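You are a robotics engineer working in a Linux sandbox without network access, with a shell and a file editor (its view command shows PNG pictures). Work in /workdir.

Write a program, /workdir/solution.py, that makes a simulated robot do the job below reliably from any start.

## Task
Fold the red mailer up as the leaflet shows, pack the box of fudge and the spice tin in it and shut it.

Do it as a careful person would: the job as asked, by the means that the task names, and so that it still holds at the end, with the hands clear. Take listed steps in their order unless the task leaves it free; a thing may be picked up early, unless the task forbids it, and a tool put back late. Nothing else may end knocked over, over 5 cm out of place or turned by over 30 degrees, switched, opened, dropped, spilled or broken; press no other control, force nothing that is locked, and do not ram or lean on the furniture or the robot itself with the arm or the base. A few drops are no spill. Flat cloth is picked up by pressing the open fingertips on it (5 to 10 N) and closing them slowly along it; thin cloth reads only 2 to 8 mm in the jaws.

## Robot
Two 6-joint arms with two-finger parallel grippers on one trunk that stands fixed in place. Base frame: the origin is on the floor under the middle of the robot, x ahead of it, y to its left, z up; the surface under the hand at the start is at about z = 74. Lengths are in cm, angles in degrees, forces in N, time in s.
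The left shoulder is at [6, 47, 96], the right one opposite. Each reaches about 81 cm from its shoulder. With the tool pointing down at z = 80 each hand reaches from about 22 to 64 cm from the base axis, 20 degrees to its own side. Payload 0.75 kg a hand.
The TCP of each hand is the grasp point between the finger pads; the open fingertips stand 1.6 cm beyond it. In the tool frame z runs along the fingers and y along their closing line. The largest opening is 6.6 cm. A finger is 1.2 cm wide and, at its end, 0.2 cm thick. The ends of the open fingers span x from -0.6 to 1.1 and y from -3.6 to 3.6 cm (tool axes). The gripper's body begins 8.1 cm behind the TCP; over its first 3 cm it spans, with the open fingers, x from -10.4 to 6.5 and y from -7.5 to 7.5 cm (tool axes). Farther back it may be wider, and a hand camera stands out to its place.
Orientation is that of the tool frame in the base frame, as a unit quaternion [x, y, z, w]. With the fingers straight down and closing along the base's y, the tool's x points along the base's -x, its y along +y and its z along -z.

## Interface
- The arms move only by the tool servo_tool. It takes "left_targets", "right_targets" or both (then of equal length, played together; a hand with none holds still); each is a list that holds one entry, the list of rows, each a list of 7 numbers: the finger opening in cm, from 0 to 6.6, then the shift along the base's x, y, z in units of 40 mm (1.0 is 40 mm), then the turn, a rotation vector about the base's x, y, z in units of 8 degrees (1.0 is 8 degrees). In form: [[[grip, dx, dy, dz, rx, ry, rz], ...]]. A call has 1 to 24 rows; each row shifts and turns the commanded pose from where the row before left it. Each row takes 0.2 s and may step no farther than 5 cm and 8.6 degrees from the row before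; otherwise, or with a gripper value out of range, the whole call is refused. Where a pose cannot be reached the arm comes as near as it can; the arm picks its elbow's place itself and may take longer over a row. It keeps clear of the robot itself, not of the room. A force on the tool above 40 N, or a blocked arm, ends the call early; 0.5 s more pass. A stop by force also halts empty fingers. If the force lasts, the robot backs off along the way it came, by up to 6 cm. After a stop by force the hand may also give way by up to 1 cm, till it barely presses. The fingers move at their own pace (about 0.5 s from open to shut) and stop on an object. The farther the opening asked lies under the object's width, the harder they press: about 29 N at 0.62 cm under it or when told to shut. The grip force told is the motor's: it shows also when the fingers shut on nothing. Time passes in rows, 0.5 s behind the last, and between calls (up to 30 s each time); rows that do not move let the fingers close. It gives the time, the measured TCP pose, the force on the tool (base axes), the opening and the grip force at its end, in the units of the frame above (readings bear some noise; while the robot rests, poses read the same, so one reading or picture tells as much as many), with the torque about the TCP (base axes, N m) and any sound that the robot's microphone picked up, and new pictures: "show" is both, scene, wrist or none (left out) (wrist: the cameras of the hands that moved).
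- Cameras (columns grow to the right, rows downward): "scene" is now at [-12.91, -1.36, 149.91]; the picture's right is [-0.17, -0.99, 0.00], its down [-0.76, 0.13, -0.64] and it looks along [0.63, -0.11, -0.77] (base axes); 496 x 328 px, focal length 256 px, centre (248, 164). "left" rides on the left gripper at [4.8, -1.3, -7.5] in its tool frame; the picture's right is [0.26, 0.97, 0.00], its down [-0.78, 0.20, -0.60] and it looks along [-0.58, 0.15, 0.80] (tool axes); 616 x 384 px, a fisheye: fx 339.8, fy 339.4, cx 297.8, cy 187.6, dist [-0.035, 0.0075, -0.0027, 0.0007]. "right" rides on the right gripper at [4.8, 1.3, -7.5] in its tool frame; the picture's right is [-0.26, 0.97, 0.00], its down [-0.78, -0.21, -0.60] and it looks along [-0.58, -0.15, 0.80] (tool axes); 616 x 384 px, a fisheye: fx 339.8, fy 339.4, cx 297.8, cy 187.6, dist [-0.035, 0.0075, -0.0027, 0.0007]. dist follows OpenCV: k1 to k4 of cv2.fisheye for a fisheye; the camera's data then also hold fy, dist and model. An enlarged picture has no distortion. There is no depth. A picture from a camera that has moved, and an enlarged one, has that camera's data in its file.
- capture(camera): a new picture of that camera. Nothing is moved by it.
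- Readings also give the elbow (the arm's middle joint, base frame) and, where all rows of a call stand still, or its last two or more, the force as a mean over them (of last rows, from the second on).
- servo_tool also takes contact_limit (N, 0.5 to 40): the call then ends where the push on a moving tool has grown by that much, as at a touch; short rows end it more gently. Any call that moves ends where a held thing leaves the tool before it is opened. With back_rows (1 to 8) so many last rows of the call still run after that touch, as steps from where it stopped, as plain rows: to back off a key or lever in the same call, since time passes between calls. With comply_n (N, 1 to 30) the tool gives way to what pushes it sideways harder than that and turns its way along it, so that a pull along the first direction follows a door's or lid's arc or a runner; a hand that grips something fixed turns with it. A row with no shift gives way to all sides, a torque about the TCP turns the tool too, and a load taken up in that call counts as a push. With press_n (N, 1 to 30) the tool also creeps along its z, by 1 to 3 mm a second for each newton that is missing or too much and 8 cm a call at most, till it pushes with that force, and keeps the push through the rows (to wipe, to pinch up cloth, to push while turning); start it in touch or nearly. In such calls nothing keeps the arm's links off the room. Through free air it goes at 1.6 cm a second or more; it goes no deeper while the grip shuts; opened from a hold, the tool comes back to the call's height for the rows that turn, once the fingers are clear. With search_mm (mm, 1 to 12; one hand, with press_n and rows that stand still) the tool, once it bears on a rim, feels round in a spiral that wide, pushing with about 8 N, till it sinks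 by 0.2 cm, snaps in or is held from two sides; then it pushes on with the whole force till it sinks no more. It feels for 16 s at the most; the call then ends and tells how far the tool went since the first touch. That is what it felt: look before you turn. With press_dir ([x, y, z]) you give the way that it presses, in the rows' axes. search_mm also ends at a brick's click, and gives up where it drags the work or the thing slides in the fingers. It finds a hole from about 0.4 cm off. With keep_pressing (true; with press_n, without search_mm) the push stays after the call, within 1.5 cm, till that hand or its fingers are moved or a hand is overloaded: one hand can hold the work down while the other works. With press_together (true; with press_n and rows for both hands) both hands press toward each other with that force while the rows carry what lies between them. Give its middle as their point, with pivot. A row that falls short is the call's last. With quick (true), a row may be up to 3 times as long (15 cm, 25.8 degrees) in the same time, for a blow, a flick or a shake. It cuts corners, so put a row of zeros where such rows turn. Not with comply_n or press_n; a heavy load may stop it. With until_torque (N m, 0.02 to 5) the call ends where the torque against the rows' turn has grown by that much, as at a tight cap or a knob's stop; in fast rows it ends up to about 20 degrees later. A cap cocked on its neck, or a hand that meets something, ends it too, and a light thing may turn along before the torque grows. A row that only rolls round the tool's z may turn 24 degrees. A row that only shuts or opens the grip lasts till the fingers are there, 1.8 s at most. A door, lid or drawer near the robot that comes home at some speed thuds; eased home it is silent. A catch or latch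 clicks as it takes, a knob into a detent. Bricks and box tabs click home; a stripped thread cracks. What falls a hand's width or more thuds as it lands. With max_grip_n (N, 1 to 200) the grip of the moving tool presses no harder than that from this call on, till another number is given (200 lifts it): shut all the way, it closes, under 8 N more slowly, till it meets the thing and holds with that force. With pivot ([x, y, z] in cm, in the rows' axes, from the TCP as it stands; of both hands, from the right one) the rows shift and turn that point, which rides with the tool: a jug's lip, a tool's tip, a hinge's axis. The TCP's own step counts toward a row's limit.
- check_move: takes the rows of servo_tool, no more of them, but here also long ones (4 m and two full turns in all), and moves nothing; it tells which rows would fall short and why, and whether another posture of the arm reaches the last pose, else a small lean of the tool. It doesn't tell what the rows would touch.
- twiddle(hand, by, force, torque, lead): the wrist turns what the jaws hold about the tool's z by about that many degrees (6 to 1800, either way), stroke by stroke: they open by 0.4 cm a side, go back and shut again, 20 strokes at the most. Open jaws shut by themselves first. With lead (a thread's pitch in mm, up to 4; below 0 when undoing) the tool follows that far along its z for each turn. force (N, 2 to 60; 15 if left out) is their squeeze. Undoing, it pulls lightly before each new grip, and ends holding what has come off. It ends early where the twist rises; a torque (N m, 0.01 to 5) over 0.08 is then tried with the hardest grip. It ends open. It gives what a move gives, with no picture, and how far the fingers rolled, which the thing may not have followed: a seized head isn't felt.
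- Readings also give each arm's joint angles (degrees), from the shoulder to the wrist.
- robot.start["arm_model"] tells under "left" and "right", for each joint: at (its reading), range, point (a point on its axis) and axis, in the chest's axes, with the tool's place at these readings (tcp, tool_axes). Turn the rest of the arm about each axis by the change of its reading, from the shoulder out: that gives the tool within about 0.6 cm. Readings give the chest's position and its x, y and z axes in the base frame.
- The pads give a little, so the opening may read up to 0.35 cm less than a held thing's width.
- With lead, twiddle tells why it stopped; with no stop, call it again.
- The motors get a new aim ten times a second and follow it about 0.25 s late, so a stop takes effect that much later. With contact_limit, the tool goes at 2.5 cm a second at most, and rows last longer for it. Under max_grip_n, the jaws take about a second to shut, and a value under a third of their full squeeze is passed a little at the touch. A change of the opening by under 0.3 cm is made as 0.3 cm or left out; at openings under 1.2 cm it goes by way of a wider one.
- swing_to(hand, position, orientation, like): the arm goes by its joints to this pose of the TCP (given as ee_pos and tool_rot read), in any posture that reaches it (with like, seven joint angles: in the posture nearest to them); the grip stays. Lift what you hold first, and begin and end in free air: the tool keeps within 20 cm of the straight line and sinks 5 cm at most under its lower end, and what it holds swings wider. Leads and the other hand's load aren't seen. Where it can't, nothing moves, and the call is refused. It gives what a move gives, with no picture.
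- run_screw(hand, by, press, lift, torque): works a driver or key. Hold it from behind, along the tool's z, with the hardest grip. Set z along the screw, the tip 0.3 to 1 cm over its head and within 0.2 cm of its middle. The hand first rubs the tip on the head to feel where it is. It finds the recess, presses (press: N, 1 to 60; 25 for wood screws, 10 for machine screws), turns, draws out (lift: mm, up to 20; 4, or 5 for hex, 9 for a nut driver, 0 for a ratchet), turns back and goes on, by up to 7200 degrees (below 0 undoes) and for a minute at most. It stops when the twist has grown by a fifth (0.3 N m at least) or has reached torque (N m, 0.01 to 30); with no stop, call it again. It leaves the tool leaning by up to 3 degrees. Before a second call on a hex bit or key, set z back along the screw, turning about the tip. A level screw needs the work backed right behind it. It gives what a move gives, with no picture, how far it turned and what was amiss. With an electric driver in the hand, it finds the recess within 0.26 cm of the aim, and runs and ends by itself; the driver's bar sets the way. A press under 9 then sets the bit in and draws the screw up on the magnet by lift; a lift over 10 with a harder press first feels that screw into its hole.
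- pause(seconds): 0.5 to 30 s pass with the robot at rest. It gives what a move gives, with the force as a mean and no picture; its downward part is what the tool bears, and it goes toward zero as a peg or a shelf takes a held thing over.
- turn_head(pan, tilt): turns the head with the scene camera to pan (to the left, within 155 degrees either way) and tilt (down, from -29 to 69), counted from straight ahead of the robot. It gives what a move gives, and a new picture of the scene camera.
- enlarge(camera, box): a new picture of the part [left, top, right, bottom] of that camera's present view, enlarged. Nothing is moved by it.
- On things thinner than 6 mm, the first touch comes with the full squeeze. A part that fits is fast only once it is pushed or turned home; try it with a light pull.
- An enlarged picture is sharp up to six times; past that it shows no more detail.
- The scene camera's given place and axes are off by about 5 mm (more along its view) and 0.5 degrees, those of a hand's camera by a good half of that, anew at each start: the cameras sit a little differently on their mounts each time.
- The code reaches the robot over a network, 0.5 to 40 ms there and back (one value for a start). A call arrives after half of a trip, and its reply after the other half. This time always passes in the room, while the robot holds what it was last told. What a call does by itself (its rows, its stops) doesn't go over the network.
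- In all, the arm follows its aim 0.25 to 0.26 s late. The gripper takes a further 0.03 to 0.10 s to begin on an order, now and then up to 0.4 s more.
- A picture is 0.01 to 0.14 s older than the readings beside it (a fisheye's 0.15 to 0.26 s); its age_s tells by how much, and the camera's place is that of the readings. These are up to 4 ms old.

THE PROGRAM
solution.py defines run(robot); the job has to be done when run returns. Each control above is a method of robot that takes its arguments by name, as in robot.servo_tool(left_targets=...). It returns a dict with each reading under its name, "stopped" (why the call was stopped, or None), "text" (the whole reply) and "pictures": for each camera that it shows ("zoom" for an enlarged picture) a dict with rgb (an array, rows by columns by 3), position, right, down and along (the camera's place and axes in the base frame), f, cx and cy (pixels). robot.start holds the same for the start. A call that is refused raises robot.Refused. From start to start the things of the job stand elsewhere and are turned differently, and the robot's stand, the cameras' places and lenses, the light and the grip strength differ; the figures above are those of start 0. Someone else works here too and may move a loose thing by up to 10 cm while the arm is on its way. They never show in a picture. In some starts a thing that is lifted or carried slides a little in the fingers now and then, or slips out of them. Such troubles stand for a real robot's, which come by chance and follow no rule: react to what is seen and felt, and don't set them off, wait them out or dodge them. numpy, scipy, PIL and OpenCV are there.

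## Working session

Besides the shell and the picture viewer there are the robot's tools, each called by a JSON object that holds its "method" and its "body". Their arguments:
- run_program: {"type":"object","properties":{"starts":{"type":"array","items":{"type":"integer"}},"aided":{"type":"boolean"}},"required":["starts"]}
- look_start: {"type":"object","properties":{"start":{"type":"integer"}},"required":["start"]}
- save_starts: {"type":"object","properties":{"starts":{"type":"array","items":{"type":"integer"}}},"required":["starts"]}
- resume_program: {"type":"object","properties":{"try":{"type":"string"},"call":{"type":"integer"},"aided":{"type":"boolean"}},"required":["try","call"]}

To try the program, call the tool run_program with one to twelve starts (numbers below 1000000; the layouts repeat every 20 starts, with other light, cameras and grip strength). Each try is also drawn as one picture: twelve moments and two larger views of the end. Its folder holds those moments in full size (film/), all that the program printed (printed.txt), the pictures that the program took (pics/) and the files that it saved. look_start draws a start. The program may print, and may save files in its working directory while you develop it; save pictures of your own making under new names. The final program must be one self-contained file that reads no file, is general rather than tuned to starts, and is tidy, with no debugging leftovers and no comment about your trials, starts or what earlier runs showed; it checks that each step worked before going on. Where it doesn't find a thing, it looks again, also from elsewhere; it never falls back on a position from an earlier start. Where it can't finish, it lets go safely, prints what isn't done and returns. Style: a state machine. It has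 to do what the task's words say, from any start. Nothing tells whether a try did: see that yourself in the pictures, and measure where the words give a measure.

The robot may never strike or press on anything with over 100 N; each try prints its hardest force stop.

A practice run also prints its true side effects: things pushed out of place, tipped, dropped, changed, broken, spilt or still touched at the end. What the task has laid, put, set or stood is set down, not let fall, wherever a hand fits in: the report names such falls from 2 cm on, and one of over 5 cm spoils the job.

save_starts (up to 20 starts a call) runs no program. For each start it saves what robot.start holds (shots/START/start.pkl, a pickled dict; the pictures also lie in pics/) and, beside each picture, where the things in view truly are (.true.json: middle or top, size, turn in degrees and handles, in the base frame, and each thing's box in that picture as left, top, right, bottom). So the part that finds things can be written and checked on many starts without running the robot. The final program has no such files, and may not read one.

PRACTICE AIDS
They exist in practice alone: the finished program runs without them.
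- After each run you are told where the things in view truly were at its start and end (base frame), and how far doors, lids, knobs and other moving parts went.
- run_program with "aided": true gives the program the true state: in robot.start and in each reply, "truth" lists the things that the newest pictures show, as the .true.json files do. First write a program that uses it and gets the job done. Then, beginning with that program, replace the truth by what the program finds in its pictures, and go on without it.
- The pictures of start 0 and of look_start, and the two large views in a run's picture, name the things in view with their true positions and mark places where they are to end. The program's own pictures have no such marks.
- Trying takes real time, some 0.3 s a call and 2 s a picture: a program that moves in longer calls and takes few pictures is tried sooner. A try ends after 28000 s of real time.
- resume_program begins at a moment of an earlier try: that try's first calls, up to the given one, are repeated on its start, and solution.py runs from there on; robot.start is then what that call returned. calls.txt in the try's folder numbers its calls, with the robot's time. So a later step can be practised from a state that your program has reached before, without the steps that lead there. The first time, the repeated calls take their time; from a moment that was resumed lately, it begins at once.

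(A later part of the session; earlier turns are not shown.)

```bash
cd /workdir; cat dev/e10.py dev/aid.py dev/aid2.py dev/watchdog.py dev/build.sh dev/log.sh dev/fk.sh dev/off.py
```

```text
WALL=3500; VERBOSE=0
LEAN=18
def place(J):
    for k in range(3):
        m=J.mailer
        if np.hypot(m.x-WORK_PLACE[0],m.y-WORK_PLACE[1])<1.0 and abs(wrap(m.yaw-WORK_PLACE[2]))<4: break
        J.slide_blank(Mailer(*WORK_PLACE)); J.withdraw(*HANDS); J.note('slid')
        t=J.T['red mailer']; J.mailer=Mailer(*t['centre'][:2],t['yaw']); J.look(slack=1.2)
def front(J):
    J.hold_base('right',(4.5,3.3),J.frame((28,0),(0,1),(-1,0))); J.look()
    J.crease('left',Fold('front',(-2.8,-5.4),(0,-1),6.5,(1,0),(-8,-4),OPEN,9),142,30); J.note('front',['left']); J.look()
def ear(J,side):
    s=SIDES[side]; hand=HAND_OF[side]
    J.crease(hand,Fold('back ear '+side,(s*8.48,7.2),(s,0),4.97,(0,-1),(10*s,0),3.2,6),171,3); J.note('back ear '+side,[hand]); J.look()
def front_ears(J):
    P=J.plan_front_ears(); print(P)
    J.pinch_front_wall('L',P['L']); J.note('wall held'); J.rise('right'); J.look()
    J.fold_front_ear('R',P['R'])
    J.release_front_wall('L',P['L']); J.look()
    J.fold_front_ear('L',P['L'])
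    J.release_front_wall('R',P['R']); J.note('front ear R'); J.release_front_wall('L',P['L']); J.note('front ear L'); J.look(slack=1.2)
def swap(J,*a):
    J.withdraw(*HANDS); J.hold_base(*a); J.look()
def back(J):
    J.raise_back_wall('L',87); J.look()
    J.clamp_ears('R'); J.note('clamped',['right'])
def side(J,side):
    h=HAND_OF[side]
    J.rig.follow({h:[moved(J.rig[h].target,0,2.0)]},settle=3,max_grip_n=200); J.rise(h,height=88); J.note('released')
    J.look(); J.raise_side(side); J.look()
def side2(J):
    J.rig.press('left',16,-UP,rows=12,keep_pressing=True); J.note('held'); side(J,'R')
STEPS=[('placed',place),('front',front),('front ears',front_ears),
  ('ear R',lambda J:(swap(J,'left',(-4.0,2.0),J.frame((-14,-10),(1,0),(0,1))),ear(J,'R'))),
  ('ear L',lambda J:(swap(J,'right',(2.9,0.7),J.frame((11,-15),(1,0),(0,1))),ear(J,'L'))),('back',back),
  ('side L',lambda J:side(J,'L')),('roll L',lambda J:J.roll_side('L')),('side R',side2),('roll R',lambda J:J.roll_side('R'))]
def run(robot):
    rig,J=begin(robot)
    for k in range(getattr(J,'done',0),len(STEPS)):
        STEPS[k][1](J); J.done=k+1; mark(J,STEPS[k][0])

# ---- development aids
import os, pickle, json
np.set_printoptions(precision=2, suppress=True, linewidth=220)
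NUM=int(os.getcwd().split('start')[-1].split('_')[0]) if 'start' in os.getcwd() else 0
NAMES={'front wall':'front','back wall':'back','lid':'lid','tuck flap':'flap'}
for _w,_s in (('left','L'),('right','R')):
    for _a,_b in (('back ear','back ear'),('front ear','front ear'),('outer wall','outer'),('wall top','top'),('inner wall','inner'),('lid wing','wing')): NAMES[f'{_w} {_a}']=f'{_b} {_s}'
def truth(r): return {NAMES.get(t['name'].replace('red mailer ',''),t['name']):t for t in r.get('truth',[])}
def true_mailer(r):
    T=truth(r); m=T['red mailer']; return Mailer(*m['centre'][:2],m['yaw'],{n:t['now'] for n,t in T.items() if 'now' in t})
SEEN={}
def f1(v,n=1): return '('+' '.join(f'{x:.{n}f}' for x in np.atleast_1d(v))+')'
def report(r,tag=''):
    T=truth(r); o=tag
    if 'red mailer' in T:
        m=T['red mailer']; M=(*m['centre'],m['yaw'],m['tilt'])
        if SEEN.get('M')!=M: o+=f" || M={M}"; SEEN['M']=M
    for n in sorted(T):
        if 'now' in T[n] and abs(T[n]['now']-SEEN.get(n,0))>0.6: o+=f" | {n} {T[n]['now']}"; SEEN[n]=T[n]['now']
    print(o)
def say(rig,tag='',hands=HANDS):
    o=f"{tag} t={rig.time}"
    for h in hands:
        a=rig[h]; p=a.tips
        if np.linalg.norm(p-SEEN.get(h,0))>0.12 or abs(a.width-SEEN.get(h+'g',0))>0.15:
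            o+=f" | {h[0]} {f1(p-[0,0,TABLE],2)} e{f1(a.pose[0]-a.target[0],2)} F{f1(a.force,0)} g{a.width:.2f}"; SEEN[h]=p; SEEN[h+'g']=a.width
    return o

def true_angles(self,r):
    T=truth(r); self.T=T; A={n:t['now'] for n,t in T.items() if 'now' in t}
    self.mailer.angles.update({n:(a if abs(a)>0.3 else 0.0) for n,a in A.items()})
def _note(self,tag,pic=()):
    o=say(self.rig,tag); self.eyes.zoom(self.mailer.at(0,4,3),17); report(self.rig.reply,o); true_angles(self,self.rig.reply)
    for h in pic: self.eyes.hand(h); true_angles(self,self.rig.reply)
_look=Moves.look
def _look2(self,*hands,**k):
    old=self.mailer; m=_look(self,*hands,**k); sh,cnt=self.eyes.last; T=truth(self.rig.reply).get('red mailer',{})
    print(f"   look {hands} -> {m.x:.2f} {m.y:.2f} {m.yaw:.1f} moved {m.x-old.x:.2f} {m.y-old.y:.2f} {m.yaw-old.yaw:.1f} n={cnt}",*[s for s in sh[1:]],{n:round(float(m.angles[n]),1) for n in k.get('loose') or {}},'true',T.get('centre'),T.get('yaw'))
    return m
Moves.note=_note; Moves.look=_look2
def begin(robot):
    rig=Rig(robot) if robot.start['t']==0 else None; f=f'/workdir/dev/state/{NUM}.pkl'
    if rig:
        J=Moves(rig); J.mailer=J.eyes.calibrate(true_mailer(robot.start)); os.makedirs('/workdir/dev/state',exist_ok=True)
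        print('calibrated',[(rig[h].zero,rig[h].base) for h in HANDS],J.mailer.x,J.mailer.y,J.mailer.yaw)
        return rig,J
    S=pickle.load(open(f'/workdir/dev/state/{NUM}_{robot.start["t"]:.1f}.pkl','rb'))
    rig=Rig(robot); rig.reply={**robot.start,'pictures':{'scene':S['head']}}; J=Moves(rig); J.eyes.shift=S['shift']
    for h in HANDS:
        for k,v in S['arms'][h].items(): setattr(rig[h],k,v)
        rig[h].read(robot.start); rig[h].goal=rig[h].q.copy(); rig[h].learn()
    J.mailer=Mailer(*S['mailer']); J.__dict__.update(S.get('extra',{})); CALLS[0]=S['calls']
    return rig,J
CALLS=[0]
def mark(J,tag):
    rig=J.rig; m=J.mailer; rig.call('pause',seconds=0.5); t=rig.reply['t']; print('#### MARK',tag,'t',t,'call',CALLS[0])
    S=dict(head={k:v for k,v in J.eyes.head.items() if k!='image'},shift=J.eyes.shift,mailer=(m.x,m.y,m.yaw,m.angles),calls=CALLS[0],
           arms={h:{k:getattr(rig[h],k) for k in ('zero','base','tool','mount','grip','lag')} for h in HANDS},
           extra={k:v for k,v in J.__dict__.items() if isinstance(v,(int,float,str,dict,list,tuple,np.ndarray)) and k!='T'})
    for dt in (-0.1,0,0.1): pickle.dump(S,open(f'/workdir/dev/state/{NUM}_{t+dt:.1f}.pkl','wb'))
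_call=Rig.call
def _logged(self,tool,**a):
    r=_call(self,tool,**a); CALLS[0]+=1
    odd=[l for l in r.get('text','').split('\n') if l.strip() and not any(l.startswith(k) for k in ('t:','left_','right_','chest','head','left joints','right joints','picture','stops so far')) and 'it has an f, cx' not in l and l.strip()!='taken']
    if odd or globals().get('VERBOSE'):
        hs=[h for h in HANDS if h+'_targets' in a]
        print(f"   [{tool} t={r.get('t')} rows={len(a[hs[0]+'_targets'][0]) if hs else 0}]",*[f"{h[0]} tips={self[h].tips} F={self[h].force} g={self[h].width}" for h in hs],*['\n      >> '+l[:400] for l in odd])
    return r
Rig.call=_logged

# ---- development watchdog
import signal, faulthandler, sys, traceback
_run=run
def run(robot):
    real=sys.stdout; sys.stdout=open('log.txt','w',buffering=1)
    limit=globals().get('WALL',900)
    def boom(*a): raise TimeoutError('wall limit')
    try:
        signal.signal(signal.SIGALRM,boom); signal.alarm(limit)
    except ValueError: print('no alarm')
    try: faulthandler.dump_traceback_later(limit+90,exit=True,file=open('hang.txt','w'))
    except Exception as e: print('no faulthandler',e)
    try: _run(robot)
    except BaseException: traceback.print_exc(file=sys.stdout)
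    finally:
        signal.alarm(0); faulthandler.cancel_dump_traceback_later()
        if 'finish' in globals(): finish()
    sys.stdout.close(); sys.stdout=real
#!/bin/bash
cd /workdir; cat src/[a-y]_*.py dev/aid.py dev/aid2.py "$@" dev/watchdog.py > solution.py; python3 -m py_compile solution.py && echo built
#!/bin/bash
# log.sh RUNDIR [from-mark]
f=/workdir/runs/$1/log.txt
if [ -n "$2" ]; then sed -n "/MARK $2/,\$p" $f; else cat $f; fi | grep -v -e '^   look' -e '^  File' -e '^ t=[0-9.]*$' -e '^    [a-zA-Z~^(]' -e '^     *[~^]' | cut -c1-${W:-220}
#!/bin/bash
cd /workdir; python3 dev/fake.py "$@" > /tmp/fk.txt 2>&1; grep -v -e '^      [ga]' /tmp/fk.txt | sed -e 's/calls [0-9]* //' -e 's/([-0-9 ]*) ([-0-9 ]*)//' | cut -c1-200 | grep -e '{' -e Trouble -e Error -e 'gap -\?[01]\.' -e 'plat -\?[01]\.'; tail -1 /tmp/fk.txt | cut -c1-100
# offline helper: Moves on a nominal robot
import glob,pickle,itertools,sys,json
exec(''.join(open(f).read() for f in sorted(glob.glob('/workdir/src/[a-y]_*.py'))))
np.set_printoptions(precision=2,suppress=True,linewidth=200)
class R0: start=pickle.load(open('/workdir/shots/0/start.pkl','rb'))
rig=Rig(R0); J=Moves(rig); J.mailer=Mailer(*WORK_PLACE)
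```

```bash
cd /workdir; cat src/a_core.py src/b_arms.py
```

```text
from collections import namedtuple
from functools import lru_cache

import cv2
import numpy as np
from scipy.spatial.transform import Rotation

# --------------------------------------------------------------------------
# Geometry (cm and degrees throughout)
# --------------------------------------------------------------------------
TABLE = 74.0
UP = np.array([0.0, 0.0, 1.0])
HANDS = ("left", "right")


class Trouble(Exception):
    """A step did not go as planned."""


def unit(v):
    v = np.asarray(v, float)
    return v / np.linalg.norm(v)


def sind(a):
    return np.sin(np.radians(a))


def cosd(a):
    return np.cos(np.radians(a))


def wrap(a, period=360.0):
    return (a + period / 2) % period - period / 2


def rot_x(a):
    c, s = cosd(a), sind(a)
    return np.array([[1, 0, 0], [0, c, -s], [0, s, c]])


def rot_y(a):
    c, s = cosd(a), sind(a)
    return np.array([[c, 0, s], [0, 1, 0], [-s, 0, c]])


def rot_z(a):
    c, s = cosd(a), sind(a)
    return np.array([[c, -s, 0], [s, c, 0], [0, 0, 1]])


def from_rotvec(w):
    return cv2.Rodrigues(np.radians(np.asarray(w, float)))[0]


def to_rotvec(R):
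    return np.degrees(Rotation.from_matrix(R).as_rotvec())


def robust_fit(misfit, x, doubt, widths):
    """Gauss-Newton steps on misfit(x), with x near zero by `doubt` and misfits beyond `widths` counting less.

    Returns x, its weight matrix and the misfits.
    """
    doubt = np.asarray(doubt, float)
    for width in widths:
        r = misfit(x)
        J = np.column_stack([(misfit(x + 1e-3 * d) - r) / 1e-3 for d in np.diag(doubt)])
        step = np.zeros(len(x))
        for _ in range(6):
            weight = 1 / (1 + ((r + J @ step) / width) ** 2)
            H = J.T @ (weight[:, None] * J) + np.eye(len(x))
            step = -np.linalg.solve(H, J.T @ (weight * r) + x / doubt)
        x = x + step * doubt
    return x, H / np.outer(doubt, doubt), misfit(x)


def tool_frame(z, y):
    """Tool axes with the fingers along z and closing as nearly along y as can be."""
    z = unit(z)
    y = unit(np.asarray(y, float) - z * (z @ y))
    return np.column_stack([np.cross(y, z), y, z])


def steps_between(a, b, step, turn):
    need = max(np.linalg.norm(b[0] - a[0]) / step, np.linalg.norm(to_rotvec(b[1] @ a[1].T)) / turn)
    return max(1, int(np.ceil(need - 1e-6)))


def through(poses, step=1.0, turn=6.0):
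    """Poses (p, R, opening) on straight lines through some poses, the first left out."""
    way = []
    for a, b in zip(poses, poses[1:]):
        n, w = steps_between(a, b, step, turn), to_rotvec(b[1] @ a[1].T)
        way += [(a[0] + (b[0] - a[0]) * f, from_rotvec(w * f) @ a[1], a[2] + (b[2] - a[2]) * f) for f in np.arange(1, n + 1) / n]
    return way


def moved(pose, shift, opening=None):
    return pose[0] + shift, pose[1], pose[2] if opening is None else opening


# --------------------------------------------------------------------------
# Arm kinematics
# --------------------------------------------------------------------------
MIRROR = {"left": -1.0, "right": 1.0}
SHOULDER = {"left": np.array([6.0, 47.0, 96.0]), "right": np.array([6.0, -47.0, 96.0])}
UPPER_ARM = np.array([6.0, 0.0, 30.0])
FOREARM = 30.0
WRIST_TO_TCP = 20.0
FLANGE = np.array([[0.0, 0, 1], [0, 1, 0], [-1, 0, 0]])
JOINT_RANGE = np.array([[-170, 170], [-100, 66], [16, 172], [-168, 168], [9, 121], [-168, 168]], float)


def arm_chain(hand, q):
    """TCP, tool axes, joint axes and a point on each joint axis."""
    s = MIRROR[hand]
    waist = rot_z(s * q[0])
    upper = waist @ rot_y(q[1])
    fore = upper @ rot_y(q[2] - 90)
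    rolled = fore @ rot_x(s * q[3])
    bent = rolled @ rot_y(q[4])
    elbow = SHOULDER[hand] + upper @ UPPER_ARM
    wrist = elbow + FOREARM * fore[:, 0]
    axes = np.array([s * UP, waist[:, 1], waist[:, 1], s * fore[:, 0], rolled[:, 1], s * bent[:, 0]])
    points = np.array([SHOULDER[hand], SHOULDER[hand], elbow, wrist, wrist, wrist])
    return wrist + WRIST_TO_TCP * bent[:, 0], bent @ rot_x(s * q[5]) @ FLANGE, axes, points


def forward(hand, q):
    return arm_chain(hand, q)[:2]


def inverse(hand, p, R):
    """Joint angles for a pose (elbow up, wrist bent forward), or None if it is too far."""
    s = MIRROR[hand]
    w = p - WRIST_TO_TCP * R[:, 2] - SHOULDER[hand]
    a, d = np.linalg.norm(UPPER_ARM), np.linalg.norm(w)
    if not 10.0 < d < a + FOREARM - 0.01:
        return None
    waist = np.degrees(np.arctan2(w[1], w[0]))
    rise = np.degrees(np.arcsin(w[2] / d))
    upper = rise + np.degrees(np.arccos((a * a + d * d - FOREARM**2) / (2 * a * d)))
    fore = rise - np.degrees(np.arccos((FOREARM**2 + d * d - a * a) / (2 * FOREARM * d)))
    shoulder = np.degrees(np.arctan2(UPPER_ARM[2], UPPER_ARM[0])) - upper
    W = (rot_z(waist) @ rot_y(-fore)).T @ R @ FLANGE.T
    wrist = np.degrees([np.arctan2(W[1, 0], -W[2, 0]), np.arccos(np.clip(W[0, 0], -1, 1)), np.arctan2(W[0, 1], W[0, 2])])
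    return np.array([s * waist, shoulder, 90 - fore - shoulder, s * wrist[0], wrist[1], s * wrist[2]])


def joint_margin(q):
    """Degrees left to the nearest end of the joints' working ranges."""
    return -99.0 if q is None else float(min((q - JOINT_RANGE[:, 0]).min(), (JOINT_RANGE[:, 1] - q).min()))


# --------------------------------------------------------------------------
# The shape of a hand, for keeping clear
# --------------------------------------------------------------------------
OPEN, SHUT = 6.6, 0.0
TIP = np.array([0.25, 0.0, 1.6])
PLATFORM_EDGE, PLATFORM_TOP = 17.0, 83.3


def hand_boxes(opening):
    """(low corner, high corner) of the boxes that make up a hand, in tool axes."""
    boxes = [((-2.3, -7.5, -10.2), (2.3, 7.5, -7.6)), ((-12.0, -2.4, -13.5), (-2.3, 2.4, -8.6)),
             ((2.3, -2.6, -10.0), (6.5, 2.6, -7.0)), ((-3.0, -3.0, -23.0), (3.0, 3.0, -10.2))]
    for low, high, half, thick in ((0.4, 1.6, 0.8, 0.45), (-1.4, 0.4, 1.3, 1.05), (-3.2, -1.4, 1.9, 1.7), (-7.6, -3.2, 2.6, 2.3)):
        boxes.append(((0.25 - half, opening / 2, low), (0.25 + half, opening / 2 + thick, high)))
        boxes.append(((0.25 - half, -opening / 2 - thick, low), (0.25 + half, -opening / 2, high)))
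    return np.array(boxes)


@lru_cache(maxsize=None)
def hand_points(opening):
    """Points along the edges of a hand's boxes."""
    points = []
    for low, high in hand_boxes(opening):
        grid = np.stack(np.meshgrid(*[np.linspace(a, b, 2 + int((b - a) / 2.2)) for a, b in zip(low, high)]), -1).reshape(-1, 3)
        points.append(grid[((grid == low) | (grid == high)).sum(1) >= 2])
    return np.concatenate(points)


def hand_cloud(pose):
    return pose[0] + hand_points(round(float(pose[2]), 1)) @ pose[1].T


def distance_to_hand(points, pose):
    """Distance of the nearest of some points from a hand at (p, R, opening); below 0 inside it."""
    boxes = hand_boxes(pose[2])
    local = ((points - pose[0]) @ pose[1])[:, None]
    gap = np.maximum(boxes[:, 0] - local, local - boxes[:, 1])
    return float((np.linalg.norm(np.maximum(gap, 0), axis=-1) + np.minimum(gap.max(-1), 0)).min())


def hands_gap(a, b):
    return min(distance_to_hand(hand_cloud(a), b), distance_to_hand(hand_cloud(b), a))


def platform_gap(pose):
    cloud = hand_cloud(pose)
    return float(np.maximum(cloud[:, 0] - PLATFORM_EDGE, cloud[:, 2] - PLATFORM_TOP).min())


def hand_frame(lean, closing, camera):
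    """Tool axes for a hand that leans by the level vector `lean` (degrees), its fisheye on the side `camera`."""
    angle = np.linalg.norm(lean)
    R = tool_frame(-UP * cosd(angle) - np.asarray(lean) / max(angle, 1e-9) * sind(angle), closing)
    return R if R[:, 0] @ camera > 0 else R @ rot_z(180)


def tips_at(point, R, opening=SHUT, finger=None):
    """The pose with the fingertips' middle at a point, or the pad's tip of the finger on the side `finger`."""
    tip = TIP if finger is None else TIP + [0, np.sign(R[:, 1] @ finger) * opening / 2, 0]
    return point - R @ tip, R, opening


# --------------------------------------------------------------------------
# Moving the soft arms precisely
# --------------------------------------------------------------------------
STICTION = np.array([0.15, 0.96, 0.40, 0.22, 0.27, 0.21])
CREEP = np.array([0.1, 0.04, 0.14, 0.25, 0.4, 0.5])
ROW_SHIFT, ROW_TURN = 4.9, 8.4
BODY_MARGIN = 1.0


def sag(hand, q):
    """How far gravity draws each joint from its aim."""
    _, R, axes, points = arm_chain(hand, q)
    lever = np.cross(-UP, axes)
    upper, fore, tool = lever @ (points[2] - points[1]) / 30, lever @ (points[3] - points[2]) / 30, lever @ R[:, 2]
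    return np.array([0, 0.67 * upper[1] + 0.98 * fore[1], 0.35 * fore[2], 0.43 * tool[3], 0.47 * tool[4], 0])


class Arm:
    """One arm: what it was told, where it is, and what its readings are off by."""

    def __init__(self, hand, reading):
        self.hand = hand
        self.zero, self.base, self.tool, self.mount = np.zeros(6), np.zeros(3), np.zeros(3), np.zeros(6)
        self.lag = np.zeros(6)
        self.sent = (np.array(reading[hand + "_ee_pos"]), Rotation.from_quat(reading[hand + "_tool_rot"]).as_matrix())
        self.time = reading["t"]
        self.read(reading)
        self.grip = min(OPEN, self.width)
        self.goal = self.q.copy()
        self.learn()

    def read(self, reading):
        self.read_pose = (np.array(reading[self.hand + "_ee_pos"]),
                          Rotation.from_quat(reading[self.hand + "_tool_rot"]).as_matrix())
        q = inverse(self.hand, *self.read_pose)
        self.q = np.delete(reading[self.hand + "_joint angles"], 2) if q is None else q
        self.force = np.array(reading[self.hand + "_wrist_force"])
        self.width = reading[self.hand + "_grip_width"]

    def place(self, q):
        """Where the tool truly is when the joints read q."""
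        p, R = forward(self.hand, q + self.zero)
        return p + self.base + R @ self.tool, R

    def joints(self, p, R):
        """What the joints read when the tool truly is at a pose, or None."""
        q = inverse(self.hand, p - self.base - R @ self.tool, R)
        return None if q is None else q - self.zero

    def camera(self, picture, q):
        """A picture of this hand's camera, with the camera's true place."""
        local, (p, R) = shifted(in_axes(picture, *forward(self.hand, q)), self.mount), self.place(q)
        return in_axes(local, -R.T @ p, R.T)

    @property
    def pose(self):
        return *self.place(self.q), self.grip

    @property
    def tips(self):
        p, R, _ = self.pose
        return p + R @ TIP

    @property
    def target(self):
        """Where the tool was last meant to go."""
        return *self.place(self.goal), self.grip

    def learn(self):
        """With the hand in free air: note the offset between commands and the motors' aim."""
        p, R = forward(self.hand, self.q - self.lag - sag(self.hand, self.q))
        self.offset = (p - self.sent[0], self.sent[1].T @ R)

    def rest(self, until):
        """Standing joints creep toward their aim."""
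        eased = self.lag * np.exp(-CREEP * max(0.0, until - self.time))
        self.goal = self.goal + eased - self.lag
        self.lag, self.time = eased, until

    def solve(self, p, R):
        q = self.joints(p, R)
        if joint_margin(q) < -2:
            raise Trouble(f"the {self.hand} hand cannot reach {np.round(p, 1)}")
        return q

    def can_reach(self, poses, margin=2.0):
        """Whether the joints and the robot's own body let the hand get to all these poses."""
        for p, R, opening in poses:
            q = self.joints(p, R)
            if joint_margin(q) < margin or platform_gap((*forward(self.hand, q), opening)) < BODY_MARGIN:
                return False
        return True

    def joint_way(self, pose, step=4.0, turn=7.0):
        """Poses on the way there by the joints."""
        a, b = self.goal, self.solve(*pose[:2])
        probe = [self.place(a + (b - a) * k / 8) for k in range(9)]
        n = 8 * max(max(np.linalg.norm(y[0] - x[0]) / step, np.linalg.norm(to_rotvec(y[1] @ x[1].T)) / turn)
                    for x, y in zip(probe, probe[1:]))
        n = max(1, int(np.ceil(max(n, np.abs(b - a).max() / 12))))
        return [(*self.place(a + (b - a) * k / n), pose[2]) for k in range(1, n + 1)]

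    def aims(self, poses):
        """Commanded poses that lead the joints by their friction; the first only takes up the slack."""
        joints = [self.solve(*pose[:2]) for pose in poses]
        out = []
        for k, q in enumerate(joints):
            step = q - self.goal
            self.lag = np.where(np.abs(step) > 0.02, -np.sign(step) * STICTION, self.lag)
            for aim in ([self.goal, q] if k == 0 else [q]):
                p, R = forward(self.hand, aim - self.lag - sag(self.hand, aim))
                out.append((p - self.offset[0], R @ self.offset[1].T))
            self.goal = q
        return out


class Rig:
    """Both arms and the cameras."""

    def __init__(self, robot):
        self.robot = robot
        self.reply, self.time = robot.start, robot.start["t"]
        self.arms = {hand: Arm(hand, robot.start) for hand in HANDS}

    def __getitem__(self, hand):
        return self.arms[hand]

    def call(self, tool, **arguments):
        self.reply = getattr(self.robot, tool)(**arguments)
        if "left_ee_pos" in self.reply:
            self.time = self.reply["t"]
            for arm in self.arms.values():
                arm.read(self.reply)
        return self.reply

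    def check(self, ways):
        """Refuse ways that are out of reach or bring the hands into each other."""
        for hand, way in ways.items():
            for pose in way:
                self[hand].solve(*pose[:2])
        limit = min(0.2, hands_gap(self["left"].pose, self["right"].pose) - 0.2)
        for k in range(max(map(len, ways.values()))):
            if hands_gap(*[ways[hand][k] if hand in ways else self[hand].pose for hand in HANDS]) < limit:
                raise Trouble("the hands would meet")

    def follow(self, ways, free=False, settle=0, **options):
        """Lead the hands through lists of true poses (p, R, opening), one pose a row.

        free says that the hands end in free air. Returns why the motion was stopped, or None.
        """
        count = max(map(len, ways.values()))
        ways = {hand: list(way) + [way[-1]] * (count - len(way) + settle) for hand, way in ways.items()}
        self.check(ways)
        aims, grips, rows = {}, {}, {hand: [] for hand in ways}
        for hand, way in ways.items():
            self[hand].rest(self.time)
            aims[hand], grips[hand] = self[hand].aims(way), [self[hand].grip] + [pose[2] for pose in way]
        for k in range(count + settle + 1):
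            parts = max(steps_between(self[h].sent, aims[h][k], ROW_SHIFT, ROW_TURN) for h in ways)
            for hand in ways:
                arm, (p, R) = self[hand], aims[hand][k]
                row = [grips[hand][k], *((p - arm.sent[0]) / 4 / parts), *(to_rotvec(R @ arm.sent[1].T) / 8 / parts)]
                rows[hand] += [[float(x) for x in row]] * parts
                arm.sent, arm.grip = (p, R), grips[hand][k]
        total, show = len(rows[hand]), options.pop("show", None)
        size = int(np.ceil(total / np.ceil(total / 24)))
        for first in range(0, total, size):
            batch = {hand + "_targets": [rows[hand][first:first + size]] for hand in ways}
            if show and first + size >= total:
                batch["show"] = show
            reply = self.call("servo_tool", **batch, **options)
            short = "out of reach" in reply["text"]
            if reply["stopped"] or short:
                for arm in self.arms.values():
                    arm.goal, arm.lag = arm.q.copy(), np.zeros(6)
                    arm.learn()
                if short or "contact_limit" not in options:
                    raise Trouble("a move fell short" if short else reply["stopped"])
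                break
        for hand in ways:
            arm = self[hand]
            arm.time = self.time
            if free or options.get("press_n"):
                arm.goal = arm.q.copy()
                arm.learn()
        return self.reply["stopped"]

    def line(self, hand, *poses, step=1.0, turn=6.0, **options):
        """Straight lines from pose to pose."""
        return self.follow({hand: through([self[hand].target, *poses], step, turn)}, **options)

    def travel(self, goals, **options):
        """Through free air by the joints."""
        return self.follow({hand: self[hand].joint_way(pose) for hand, pose in goals.items()}, free=True, **options)

    def press(self, hand, force, direction=-UP, rows=6, **options):
        """Creep along a direction until the hand pushes with this force."""
        arm = self[hand]
        self.call("servo_tool", **{hand + "_targets": [[[float(arm.grip)] + [0.0] * 6] * rows]},
                  press_n=force, press_dir=[float(x) for x in direction], **options)
        arm.goal, arm.time = arm.q.copy(), self.time
        arm.learn()
        return self.reply["stopped"]
```

```bash
cd /workdir; cat src/c_model.py src/d_calib.py src/e_eyes.py
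```

```text
# --------------------------------------------------------------------------
# The mailer: panels of the blank in its own axes (u across, v toward the lid)
# --------------------------------------------------------------------------
CARD = 0.28
SIDES = {"L": -1.0, "R": 1.0}


def build_panels():
    """name: (parent, point on the crease, crease axis, outline)."""

    def both(half):
        return half + [(-u, v) for u, v in half[::-1]]

    panels = {
        "base": (None, None, None, both([(8.83, -5.4), (8.83, 5.4)])),
        "front": ("base", (0, -5.4), (-1, 0), both([(0.4, -10.85), (0.85, -11.2), (1.1, -11.9), (8.48, -11.9), (8.48, -5.4)])),
        "back": ("base", (0, 5.4), (1, 0), both([(8.48, 5.4), (8.48, 11.9)])),
        "lid": ("back", (0, 11.9), (1, 0), both([(7.75, 11.9), (7.75, 22.38)])),
        "flap": ("lid", (0, 22.38), (1, 0),
                 both([(7.25, 22.38), (7.25, 26.1), (7.05, 27.0), (6.6, 27.65), (5.95, 28.1), (5.1, 28.28)])),
    }
    ear = [(8.48, 5.75), (13.1, 5.75), (13.45, 6.1), (13.45, 10.1), (11.0, 11.55), (8.48, 11.65)]
    wing = [(7.75, 12.2), (8.6, 12.35), (9.7, 12.85), (11.0, 13.85), (12.2, 15.1), (13.3, 16.55), (13.3, 19.8), (7.75, 21.75)]
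    for side, s in SIDES.items():
        for name, parent, outline in (
            ("back ear", "back", ear),
            ("front ear", "front", [(u, -v) for u, v in ear]),
            ("outer", "base", [(8.83, -5.52), (15.33, -5.52), (15.33, 5.52), (8.83, 5.52)]),
            ("top", "outer " + side, [(15.33, -5.12), (16.02, -5.12), (16.02, 5.12), (15.33, 5.12)]),
            ("inner", "top " + side, [(16.02, -5.12), (22.28, -4.85), (22.28, 4.85), (16.02, 5.12)]),
            ("wing", "lid", wing),
        ):
            panels[f"{name} {side}"] = (parent, (s * outline[0][0], 0), (0, -s), [(s * u, v) for u, v in outline])
    return panels


PANELS = build_panels()


def outline_edges(outline):
    """(start, end, outward normal) of each edge of an outline."""
    outline = np.array(outline, float)
    turn = np.sign(cv2.contourArea(outline.astype("f4"), True))
    return [(a, b, turn * unit([b[1] - a[1], a[0] - b[0]])) for a, b in zip(outline, np.roll(outline, -1, 0))]


def edge_samples(step=0.45):
    """Panel number, place and outward normal of points along all panels' edges, the tabs left out."""
    rows = [(k, *(a + (b - a) * f), 0.0, *normal, 0.0)
            for k, panel in enumerate(PANELS.values()) for a, b, normal in outline_edges(panel[3])
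            for count in [max(1, int(np.linalg.norm(b - a) / step))] for f in (np.arange(count) + 0.5) / count]
    rows = np.array([row for row in rows if not (abs(row[1]) > 22 and 1.5 < abs(row[2]) < 4.2)])
    return rows[:, 0].astype(int), rows[:, 1:4], rows[:, 4:]


def outline_grid(outline, step=0.8):
    """Points spread over a panel and along its edges."""
    outline = np.array(outline, "f4")
    grid = np.stack(np.meshgrid(*[np.linspace(a, b, 2 + int((b - a) / step)) for a, b in zip(outline.min(0), outline.max(0))]), -1)
    inside = [p for p in grid.reshape(-1, 2).tolist() if cv2.pointPolygonTest(outline, p, True) > -0.01]
    return np.pad(np.concatenate([inside, outline]), ((0, 0), (0, 1)))


EDGE_PANEL, EDGE_POINT, EDGE_NORMAL = edge_samples()
PANEL_GRID = {name: outline_grid(panel[3]) for name, panel in PANELS.items()}
PANEL_BOUNDS = [np.array([(*normal, -normal @ a) for a, _, normal in outline_edges(cv2.convexHull(np.array(panel[3], "f4"))[:, 0])])
                for panel in PANELS.values()]


class Mailer:
    """Where the mailer lies and how far each crease is folded."""

    def __init__(self, x, y, yaw, angles=None):
        self.x, self.y, self.yaw = x, y, yaw
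        self.angles = dict.fromkeys(PANELS, 0.0) | (angles or {})

    @property
    def axes(self):
        return rot_z(self.yaw)

    def at(self, u, v, height=0.0):
        return np.array([self.x, self.y, TABLE]) + self.axes @ [u, v, height]

    def changed(self, shift=(0.0, 0.0, 0.0), angles=None):
        return Mailer(self.x + shift[0], self.y + shift[1], self.yaw + shift[2], self.angles | (angles or {}))

    def panel_poses(self):
        """For each panel, (R, t) that take its flat mid-plane points to the base frame."""
        poses = {}
        for name, (parent, point, axis, _) in PANELS.items():
            if parent is None:
                poses[name] = (self.axes, self.at(0, 0, CARD / 2))
            elif self.angles[name] == 0:
                poses[name] = poses[parent]
            else:
                R, t = poses[parent]
                fold, crease = from_rotvec(self.angles[name] * np.array([*axis, 0.0])), np.array([*point, 0.0])
                poses[name] = (R @ fold, t + R @ (crease - fold @ crease))
        return poses

    def edges(self, eye, which=slice(None)):
        """Points, tangents and outward normals of the panels' edges, on the faces turned to an eye."""
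        R, t = (np.array(part)[EDGE_PANEL[which]] for part in zip(*self.panel_poses().values()))
        points, normals = np.einsum("nij,nj->ni", R, EDGE_POINT[which]) + t, np.einsum("nij,nj->ni", R, EDGE_NORMAL[which])
        face = R[:, :, 2] * np.sign(((eye - points) * R[:, :, 2]).sum(1, keepdims=True))
        return points + face * CARD / 2, np.cross(face, normals), normals

    def ray_hits(self, eye, points):
        """For each panel and ray from an eye through a point: where they meet (1 is at the point), or infinity."""
        hits = []
        for (R, t), bounds in zip(self.panel_poses().values(), PANEL_BOUNDS):
            origin, rays = (eye - t) @ R, (points - eye) @ R
            reach = (np.sign(origin[2]) * CARD / 2 - origin[2]) / (rays[:, 2] + 1e-12)
            inside = ((origin[:2] + reach[:, None] * rays[:, :2]) @ bounds[:, :2].T + bounds[:, 2]).max(1) <= 0
            hits.append(np.where(inside & (reach > 0), reach, np.inf))
        return np.array(hits)

    def silhouette(self, eye):
        """Which edge points have no other panel just beyond them, as seen from an eye."""
        points, tangents, normals = self.edges(eye)
        across = np.cross(points - eye, tangents)
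        across /= np.linalg.norm(across, axis=1, keepdims=True)
        slant = (across * normals).sum(1, keepdims=True)
        free = np.isinf(self.ray_hits(eye, points + 0.4 * np.sign(slant) * across)).all(0)
        return np.flatnonzero(free & (np.abs(slant[:, 0]) > 0.15))

    def clearance(self, poses, panels=None):
        """How near a hand comes, in any of some poses, to the panels that stand up."""
        points = [PANEL_GRID[name] @ R.T + t for name, (R, t) in self.panel_poses().items()
                  if R[2, 2] < 0.95 and (panels is None or name in panels)]
        return min(distance_to_hand(np.concatenate(points), pose) for pose in poses) - CARD / 2 if points else np.inf

# --------------------------------------------------------------------------
# Cameras and calibration against the flat blank
# --------------------------------------------------------------------------
def project(camera, points):
    """Pixel places of points."""
    d = np.asarray(points) - camera["position"]
    x, y, z = d @ camera["right"], d @ camera["down"], d @ camera["along"]
    if camera.get("model") == "fisheye":
        r = np.hypot(x, y) + 1e-9
        angle = np.arctan2(r, z)
        scale = angle * np.polyval([*camera["dist"][::-1], 1.0], angle * angle) / r
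        return np.stack([camera["cx"] + camera["f"] * x * scale, camera["cy"] + camera["fy"] * y * scale], -1) - 0.5
    z = np.maximum(z, 1e-3)
    return np.stack([camera["cx"] + camera["f"] * x / z, camera["cy"] + camera["f"] * y / z], -1) - 0.5


def shifted(camera, x):
    """The camera moved by x[:3] and turned about its own place by the rotation vector x[3:]."""
    R = from_rotvec(x[3:])
    return {**camera, "position": np.asarray(camera["position"]) + x[:3],
            **{axis: R @ np.asarray(camera[axis]) for axis in ("right", "down", "along")}}


def in_axes(camera, p, R):
    """The camera as given in the axes R that stand at p."""
    return {**camera, "position": R.T @ (camera["position"] - p), **{axis: R.T @ camera[axis] for axis in ("right", "down", "along")}}


def sample(image, xy):
    return cv2.remap(image, xy[..., 0].astype("f4"), xy[..., 1].astype("f4"), cv2.INTER_LINEAR,
                     borderMode=cv2.BORDER_CONSTANT, borderValue=np.nan)


def is_red(rgb):
    return (rgb[..., 0] - rgb[..., 1] > 0.22 * (rgb[..., 0] + rgb[..., 1] + 20)) & (rgb[..., 2] > 0.55 * rgb[..., 1])


def is_green(rgb):
    return (rgb[..., 1] > 1.06 * rgb[..., 0]) & (rgb[..., 1] > 0.92 * rgb[..., 2]) & (rgb[..., 1] > 45)


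def is_hand(rgb):
    return (np.ptp(rgb, axis=-1) < 0.3 * rgb.max(-1) + 6) & (rgb.max(-1) < 125) & ~is_green(rgb)


def is_backdrop(rgb):
    return (rgb[..., 0] - rgb[..., 1] < 0.08 * (rgb[..., 0] + rgb[..., 1] + 20)) & ~is_hand(rgb)


def redness(rgb):
    return ((rgb[..., :1] - rgb[..., 1:2]) / (rgb[..., :1] + rgb[..., 1:2] + 20)) * 150


def smoothed(picture):
    return {**picture, **{key: np.array(picture[key], float) for key in ("position", "right", "down", "along")},
            "image": cv2.GaussianBlur(picture["rgb"].astype("f4"), (0, 0), 0.7)}


def find_edges(camera, points, tangents, outward, reach, inside, outside, measure=None):
    """Search across some edges for a step from one kind of colour to another.

    Returns which of the points have one, where it lies in the picture, and the direction across it.
    """
    start = project(camera, points)
    along = project(camera, points + 0.02 * tangents) - start
    across = np.stack([along[:, 1], -along[:, 0]], 1) / (np.linalg.norm(along, axis=1, keepdims=True) + 1e-9)
    across *= np.sign(((project(camera, points + 0.02 * outward) - start) * across).sum(1, keepdims=True))
    steps = np.arange(-reach - 3, reach + 3.1, 0.5)
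    colours = sample(camera["image"], start[:, None] + steps[None, :, None] * across[:, None])
    values = measure(colours) if measure else colours
    k = np.arange(len(steps) - 12)
    score = np.nan_to_num(np.linalg.norm(values[:, k + 8] - values[:, k + 4], axis=-1))
    score *= inside(colours[:, k]) * outside(colours[:, k + 12]) * np.exp(-0.5 * (steps[k + 6] / (0.8 * reach)) ** 2)
    found = np.flatnonzero(score.max(1) > 6)
    best = score.argmax(1)[found]
    part = values[found[:, None], best[:, None] + np.arange(13)]
    rise = part[:, :1] - part[:, -1:]
    share = np.clip(((part - part[:, -1:]) * rise).sum(-1) / ((rise * rise).sum(-1) + 1e-9), 0, 1)
    return found, start[found] + (steps[best] + 0.5 * (np.nansum(share, 1) - 0.5))[:, None] * across[found], across[found]


def fit_to_edges(camera, rim, reaches, doubt, *colours):
    """The shift of a camera that lays a rim (points, tangents, outward) on its edges, and the fit's weight matrix."""
    x = np.zeros(6)
    for reach in reaches:
        found, edge, across = find_edges(shifted(camera, x), *rim, reach, *colours)
        if len(found) < 28:
            return None
        blur = max(0.5, reach / 10)
        x, weight, errors = robust_fit(lambda y: ((project(shifted(camera, y), rim[0][found]) - edge) * across).sum(1) / blur,
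                                       x, doubt, (4, 2))
    return (x, weight) if np.median(np.abs(errors)) < 1.4 else None


def finger_rim():
    """The edges of the open fingers' ends, in tool axes."""
    rim = []
    for s in (-1, 1):
        for start, way, outward, lengths in (
            ((-0.08, 3.3, 1.6), (1, 0, 0), (0, 0, 1), np.linspace(0.2, 0.85, 6)),
            ((-0.1, 3.3, 1.6), (-0.36, 0.1, -1), (-1, 0, 0), np.linspace(0.3, 4.5, 12)),
            ((0.86, 3.6, 1.6), (0.203, 0.43, -1), (1, 0, 0), np.linspace(0.4, 3.0, 8)),
        ):
            rim += [np.array([np.add(start, np.multiply(way, d)), way, outward]) * [1, s, 1] for d in lengths]
    return tuple(np.swapaxes(rim, 0, 1))


def find_mount(hand, views):
    """How a hand's camera sits on its mount, from the open fingers in its pictures."""
    fits = [fit_to_edges(in_axes(picture, *forward(hand, q)), finger_rim(), (24, 16, 10, 6, 4, 3),
                         [0.25] * 3 + [0.25] * 3, is_hand, lambda rgb: ~is_hand(rgb)) for q, picture in views]
    fits = [fit[0] for fit in fits if fit is not None]
    return np.median(fits, 0) if fits else np.zeros(6)


def fit_to_blank(camera, blank, reaches=(45, 40, 30, 20, 12, 8, 5, 4, 4), doubt=(3, 3, 3, 6, 6, 6)):
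    rim = blank.edges(camera["position"], blank.silhouette(camera["position"]))
    return fit_to_edges(camera, rim, reaches, doubt, is_red, is_green, redness)


def camera_change(camera, other):
    """The shift that takes one camera's place and axes to another's."""
    axes = [np.column_stack([c[axis] for axis in ("right", "down", "along")]) for c in (camera, other)]
    return np.r_[other["position"] - camera["position"], to_rotvec(axes[1] @ axes[0].T)]


def calibrate(rig, views, blank):
    """Find the arms' errors, the scene camera's error and the blank's place from (camera name, joints, picture) views.

    Returns the blank, the scene camera's shift and how many views of each camera agree with them.
    """
    fitted = []
    for name, q, picture in views:
        fit = fit_to_blank(picture, blank, *([(24, 16, 12, 8, 5, 4), [2.0] * 6] if name == "scene" else []))
        if fit is not None:
            spread = 2 * np.linalg.inv(fit[1]) + np.diag([0.03**2] * 3 + [0.1**2] * 3)
            fitted.append((name, q, picture, fit[0], np.linalg.cholesky(np.linalg.inv(spread)).T))
    mounts = {hand: find_mount(hand, [view[1:] for view in views if view[0] == hand]) for hand in HANDS}
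    doubt = np.r_[np.tile([0.7, 0.7, 0.7, 2.5, 2.5, 3] + [0.3] * 3 + [0.15] * 3 + [0.15] * 3, 2), [0.5] * 6, 2.0, 2.0, 3.0]

    def misfit(x):
        for hand, own in zip(HANDS, (x[:15], x[15:30])):
            rig[hand].zero, rig[hand].base, rig[hand].tool = own[:6], own[6:9], own[9:12]
            rig[hand].mount = mounts[hand] + np.r_[0, 0, 0, own[12:]]
        out, turn = [], rot_z(x[38])
        for name, q, picture, seen, weight in fitted:
            camera = shifted(picture, x[30:36]) if name == "scene" else rig[name].camera(picture, q)
            camera = in_axes(camera, blank.at(0, 0) + [x[36], x[37], 0] - turn @ blank.at(0, 0), turn)
            out.append(weight @ (camera_change(picture, camera) - seen))
        return np.concatenate(out)

    x, _, errors = robust_fit(misfit, np.zeros(39), doubt, (100, 10, 3))
    errors = np.abs(errors).reshape(-1, 6).max(1)
    good = {name: sum(f[0] == name and e < 6 for f, e in zip(fitted, errors)) for name in (*HANDS, "scene")}
    return blank.changed(x[36:]), x[30:36], good


def track(mailer, cameras, doubts, slack, loose):
    """Fit the mailer's silhouette to some pictures.

    doubts: how far each camera may be off; slack: how far the mailer may have moved (cm);
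    loose: how far some creases may be off. Returns the mailer, each camera's shift and its count of fitting edge points.
    """
    names, first = list(loose), 3 + len(loose)
    doubt = np.concatenate([[slack, slack, 5 * slack], list(loose.values()), *doubts])

    def state(y):
        return (mailer.changed(y[:3], {name: mailer.angles[name] + d for name, d in zip(names, y[3:])}),
                [shifted(camera, shift) for camera, shift in zip(cameras, y[first:].reshape(-1, 6))])

    def misfit(y):
        m, seen = state(y)
        return np.concatenate([((project(camera, m.edges(camera["position"], which)[0]) - edge) * across).sum(1) / blur
                               for camera, (which, edge, across) in zip(seen, matches)])

    x = np.zeros(len(doubt))
    for reach in [r for r in (2.4, 1.8, 1.3, 0.9, 0.6, 0.4, 0.25, 0.15, 0.15) if r <= max(0.6, 1.5 * slack)]:
        m, seen = state(x)
        matches, blur = [], max(1.0, 4 * reach)
        for camera in seen:
            which = m.silhouette(camera["position"])
            rim = m.edges(camera["position"], which)
            pixels = reach * camera["f"] / np.percentile(np.linalg.norm(rim[0] - camera["position"], axis=1), 25)
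            found, edge, across = find_edges(camera, *rim, int(np.clip(pixels, 3, 45)), is_red, is_backdrop, redness)
            matches.append((which[found], edge, across))
        x, _, errors = robust_fit(misfit, x, doubt, (1.5,))
    errors = np.split(np.abs(errors), np.cumsum([len(match[0]) for match in matches]))
    return state(x)[0], x[first:].reshape(-1, 6), [int((e < 1.5).sum()) for e in errors[:-1]]


class Eyes:
    """The cameras, with their errors taken out."""

    def __init__(self, rig):
        self.rig = rig
        self.head = smoothed(rig.reply["pictures"]["scene"])
        self.shift = np.zeros(6)

    def scene(self):
        self.head = smoothed(self.rig.call("capture", camera="scene")["pictures"]["scene"])
        return shifted(self.head, self.shift)

    def zoom(self, centre, radius):
        """An enlarged picture round a point."""
        camera, (rows, columns) = shifted(self.head, self.shift), self.head["rgb"].shape[:2]
        x, y = project(camera, centre)
        r = camera["f"] * radius / ((centre - camera["position"]) @ camera["along"])
        box = [max(0, x - 1.5 * r), max(0, y - r), min(columns, x + 1.5 * r), min(rows, y + r)]
        picture = self.rig.call("enlarge", camera="scene", box=[int(round(b)) for b in box])["pictures"]["zoom"]
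        return shifted(smoothed(picture), self.shift)

    def hand(self, hand):
        picture = smoothed(self.rig.call("capture", camera=hand)["pictures"][hand])
        return self.rig[hand].camera(picture, self.rig[hand].q)

    def calibrate(self, blank):
        """Look at the flat blank from several sides with both hands; returns where it lies."""
        rig, centre = self.rig, blank.at(0, 2)
        views = []
        for roll, inward, forward_, height in ((0, 0, 0, 90), (55, 0, 10, 86), (55, 25, -10, 88), (-35, 10, -15, 85), (-35, -15, 15, 89)):
            goals = {}
            for hand in HANDS:
                s = -MIRROR[hand]
                R = rot_x(-s * inward) @ rot_y(forward_) @ rot_z(-s * roll) @ tool_frame(-UP, [0, 1, 0])
                p = np.array([centre[0] - 1 - 3 * (roll < 0), centre[1] + s * (16 if roll > 0 else 12), height])
                for _ in range(30):
                    if rig[hand].can_reach([(p, R, OPEN)], 6):
                        break
                    p = p + unit((np.array([36, 26 * s, height]) - p))
                goals[hand] = (p, R, OPEN)
            rig.travel(goals, settle=2, show="wrist")
            views += [(hand, rig[hand].q.copy(), smoothed(rig.reply["pictures"][hand])) for hand in HANDS]
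        self.shift = np.zeros(6)
        views.append(("scene", None, self.zoom(blank.at(0, 7), 24)))
        blank, self.shift, good = calibrate(rig, views, blank)
        if min(good["left"], good["right"]) < 3 or not good["scene"]:
            raise Trouble("could not calibrate the cameras on the blank")
        return blank

    def follow_mailer(self, mailer, hands=(), slack=0.8, loose=None):
        """Where the mailer is now; each hand that looks also corrects its own place."""
        cameras = [self.zoom(mailer.at(0, 5, 2), 20)] + [self.hand(hand) for hand in hands]
        doubts = [[0.03] * 6] + [[0.2] * 3 + [0.15] * 3] * len(hands)
        mailer, shifts, counts = track(mailer, cameras, doubts, slack, loose or {})
        for hand, camera, shift in zip(hands, cameras[1:], shifts[1:]):
            arm = self.rig[hand]
            arm.base = arm.base + shift[:3] + np.cross(np.radians(shift[3:]), arm.tips - camera["position"])
        self.last = (shifts, counts)
        return mailer
```

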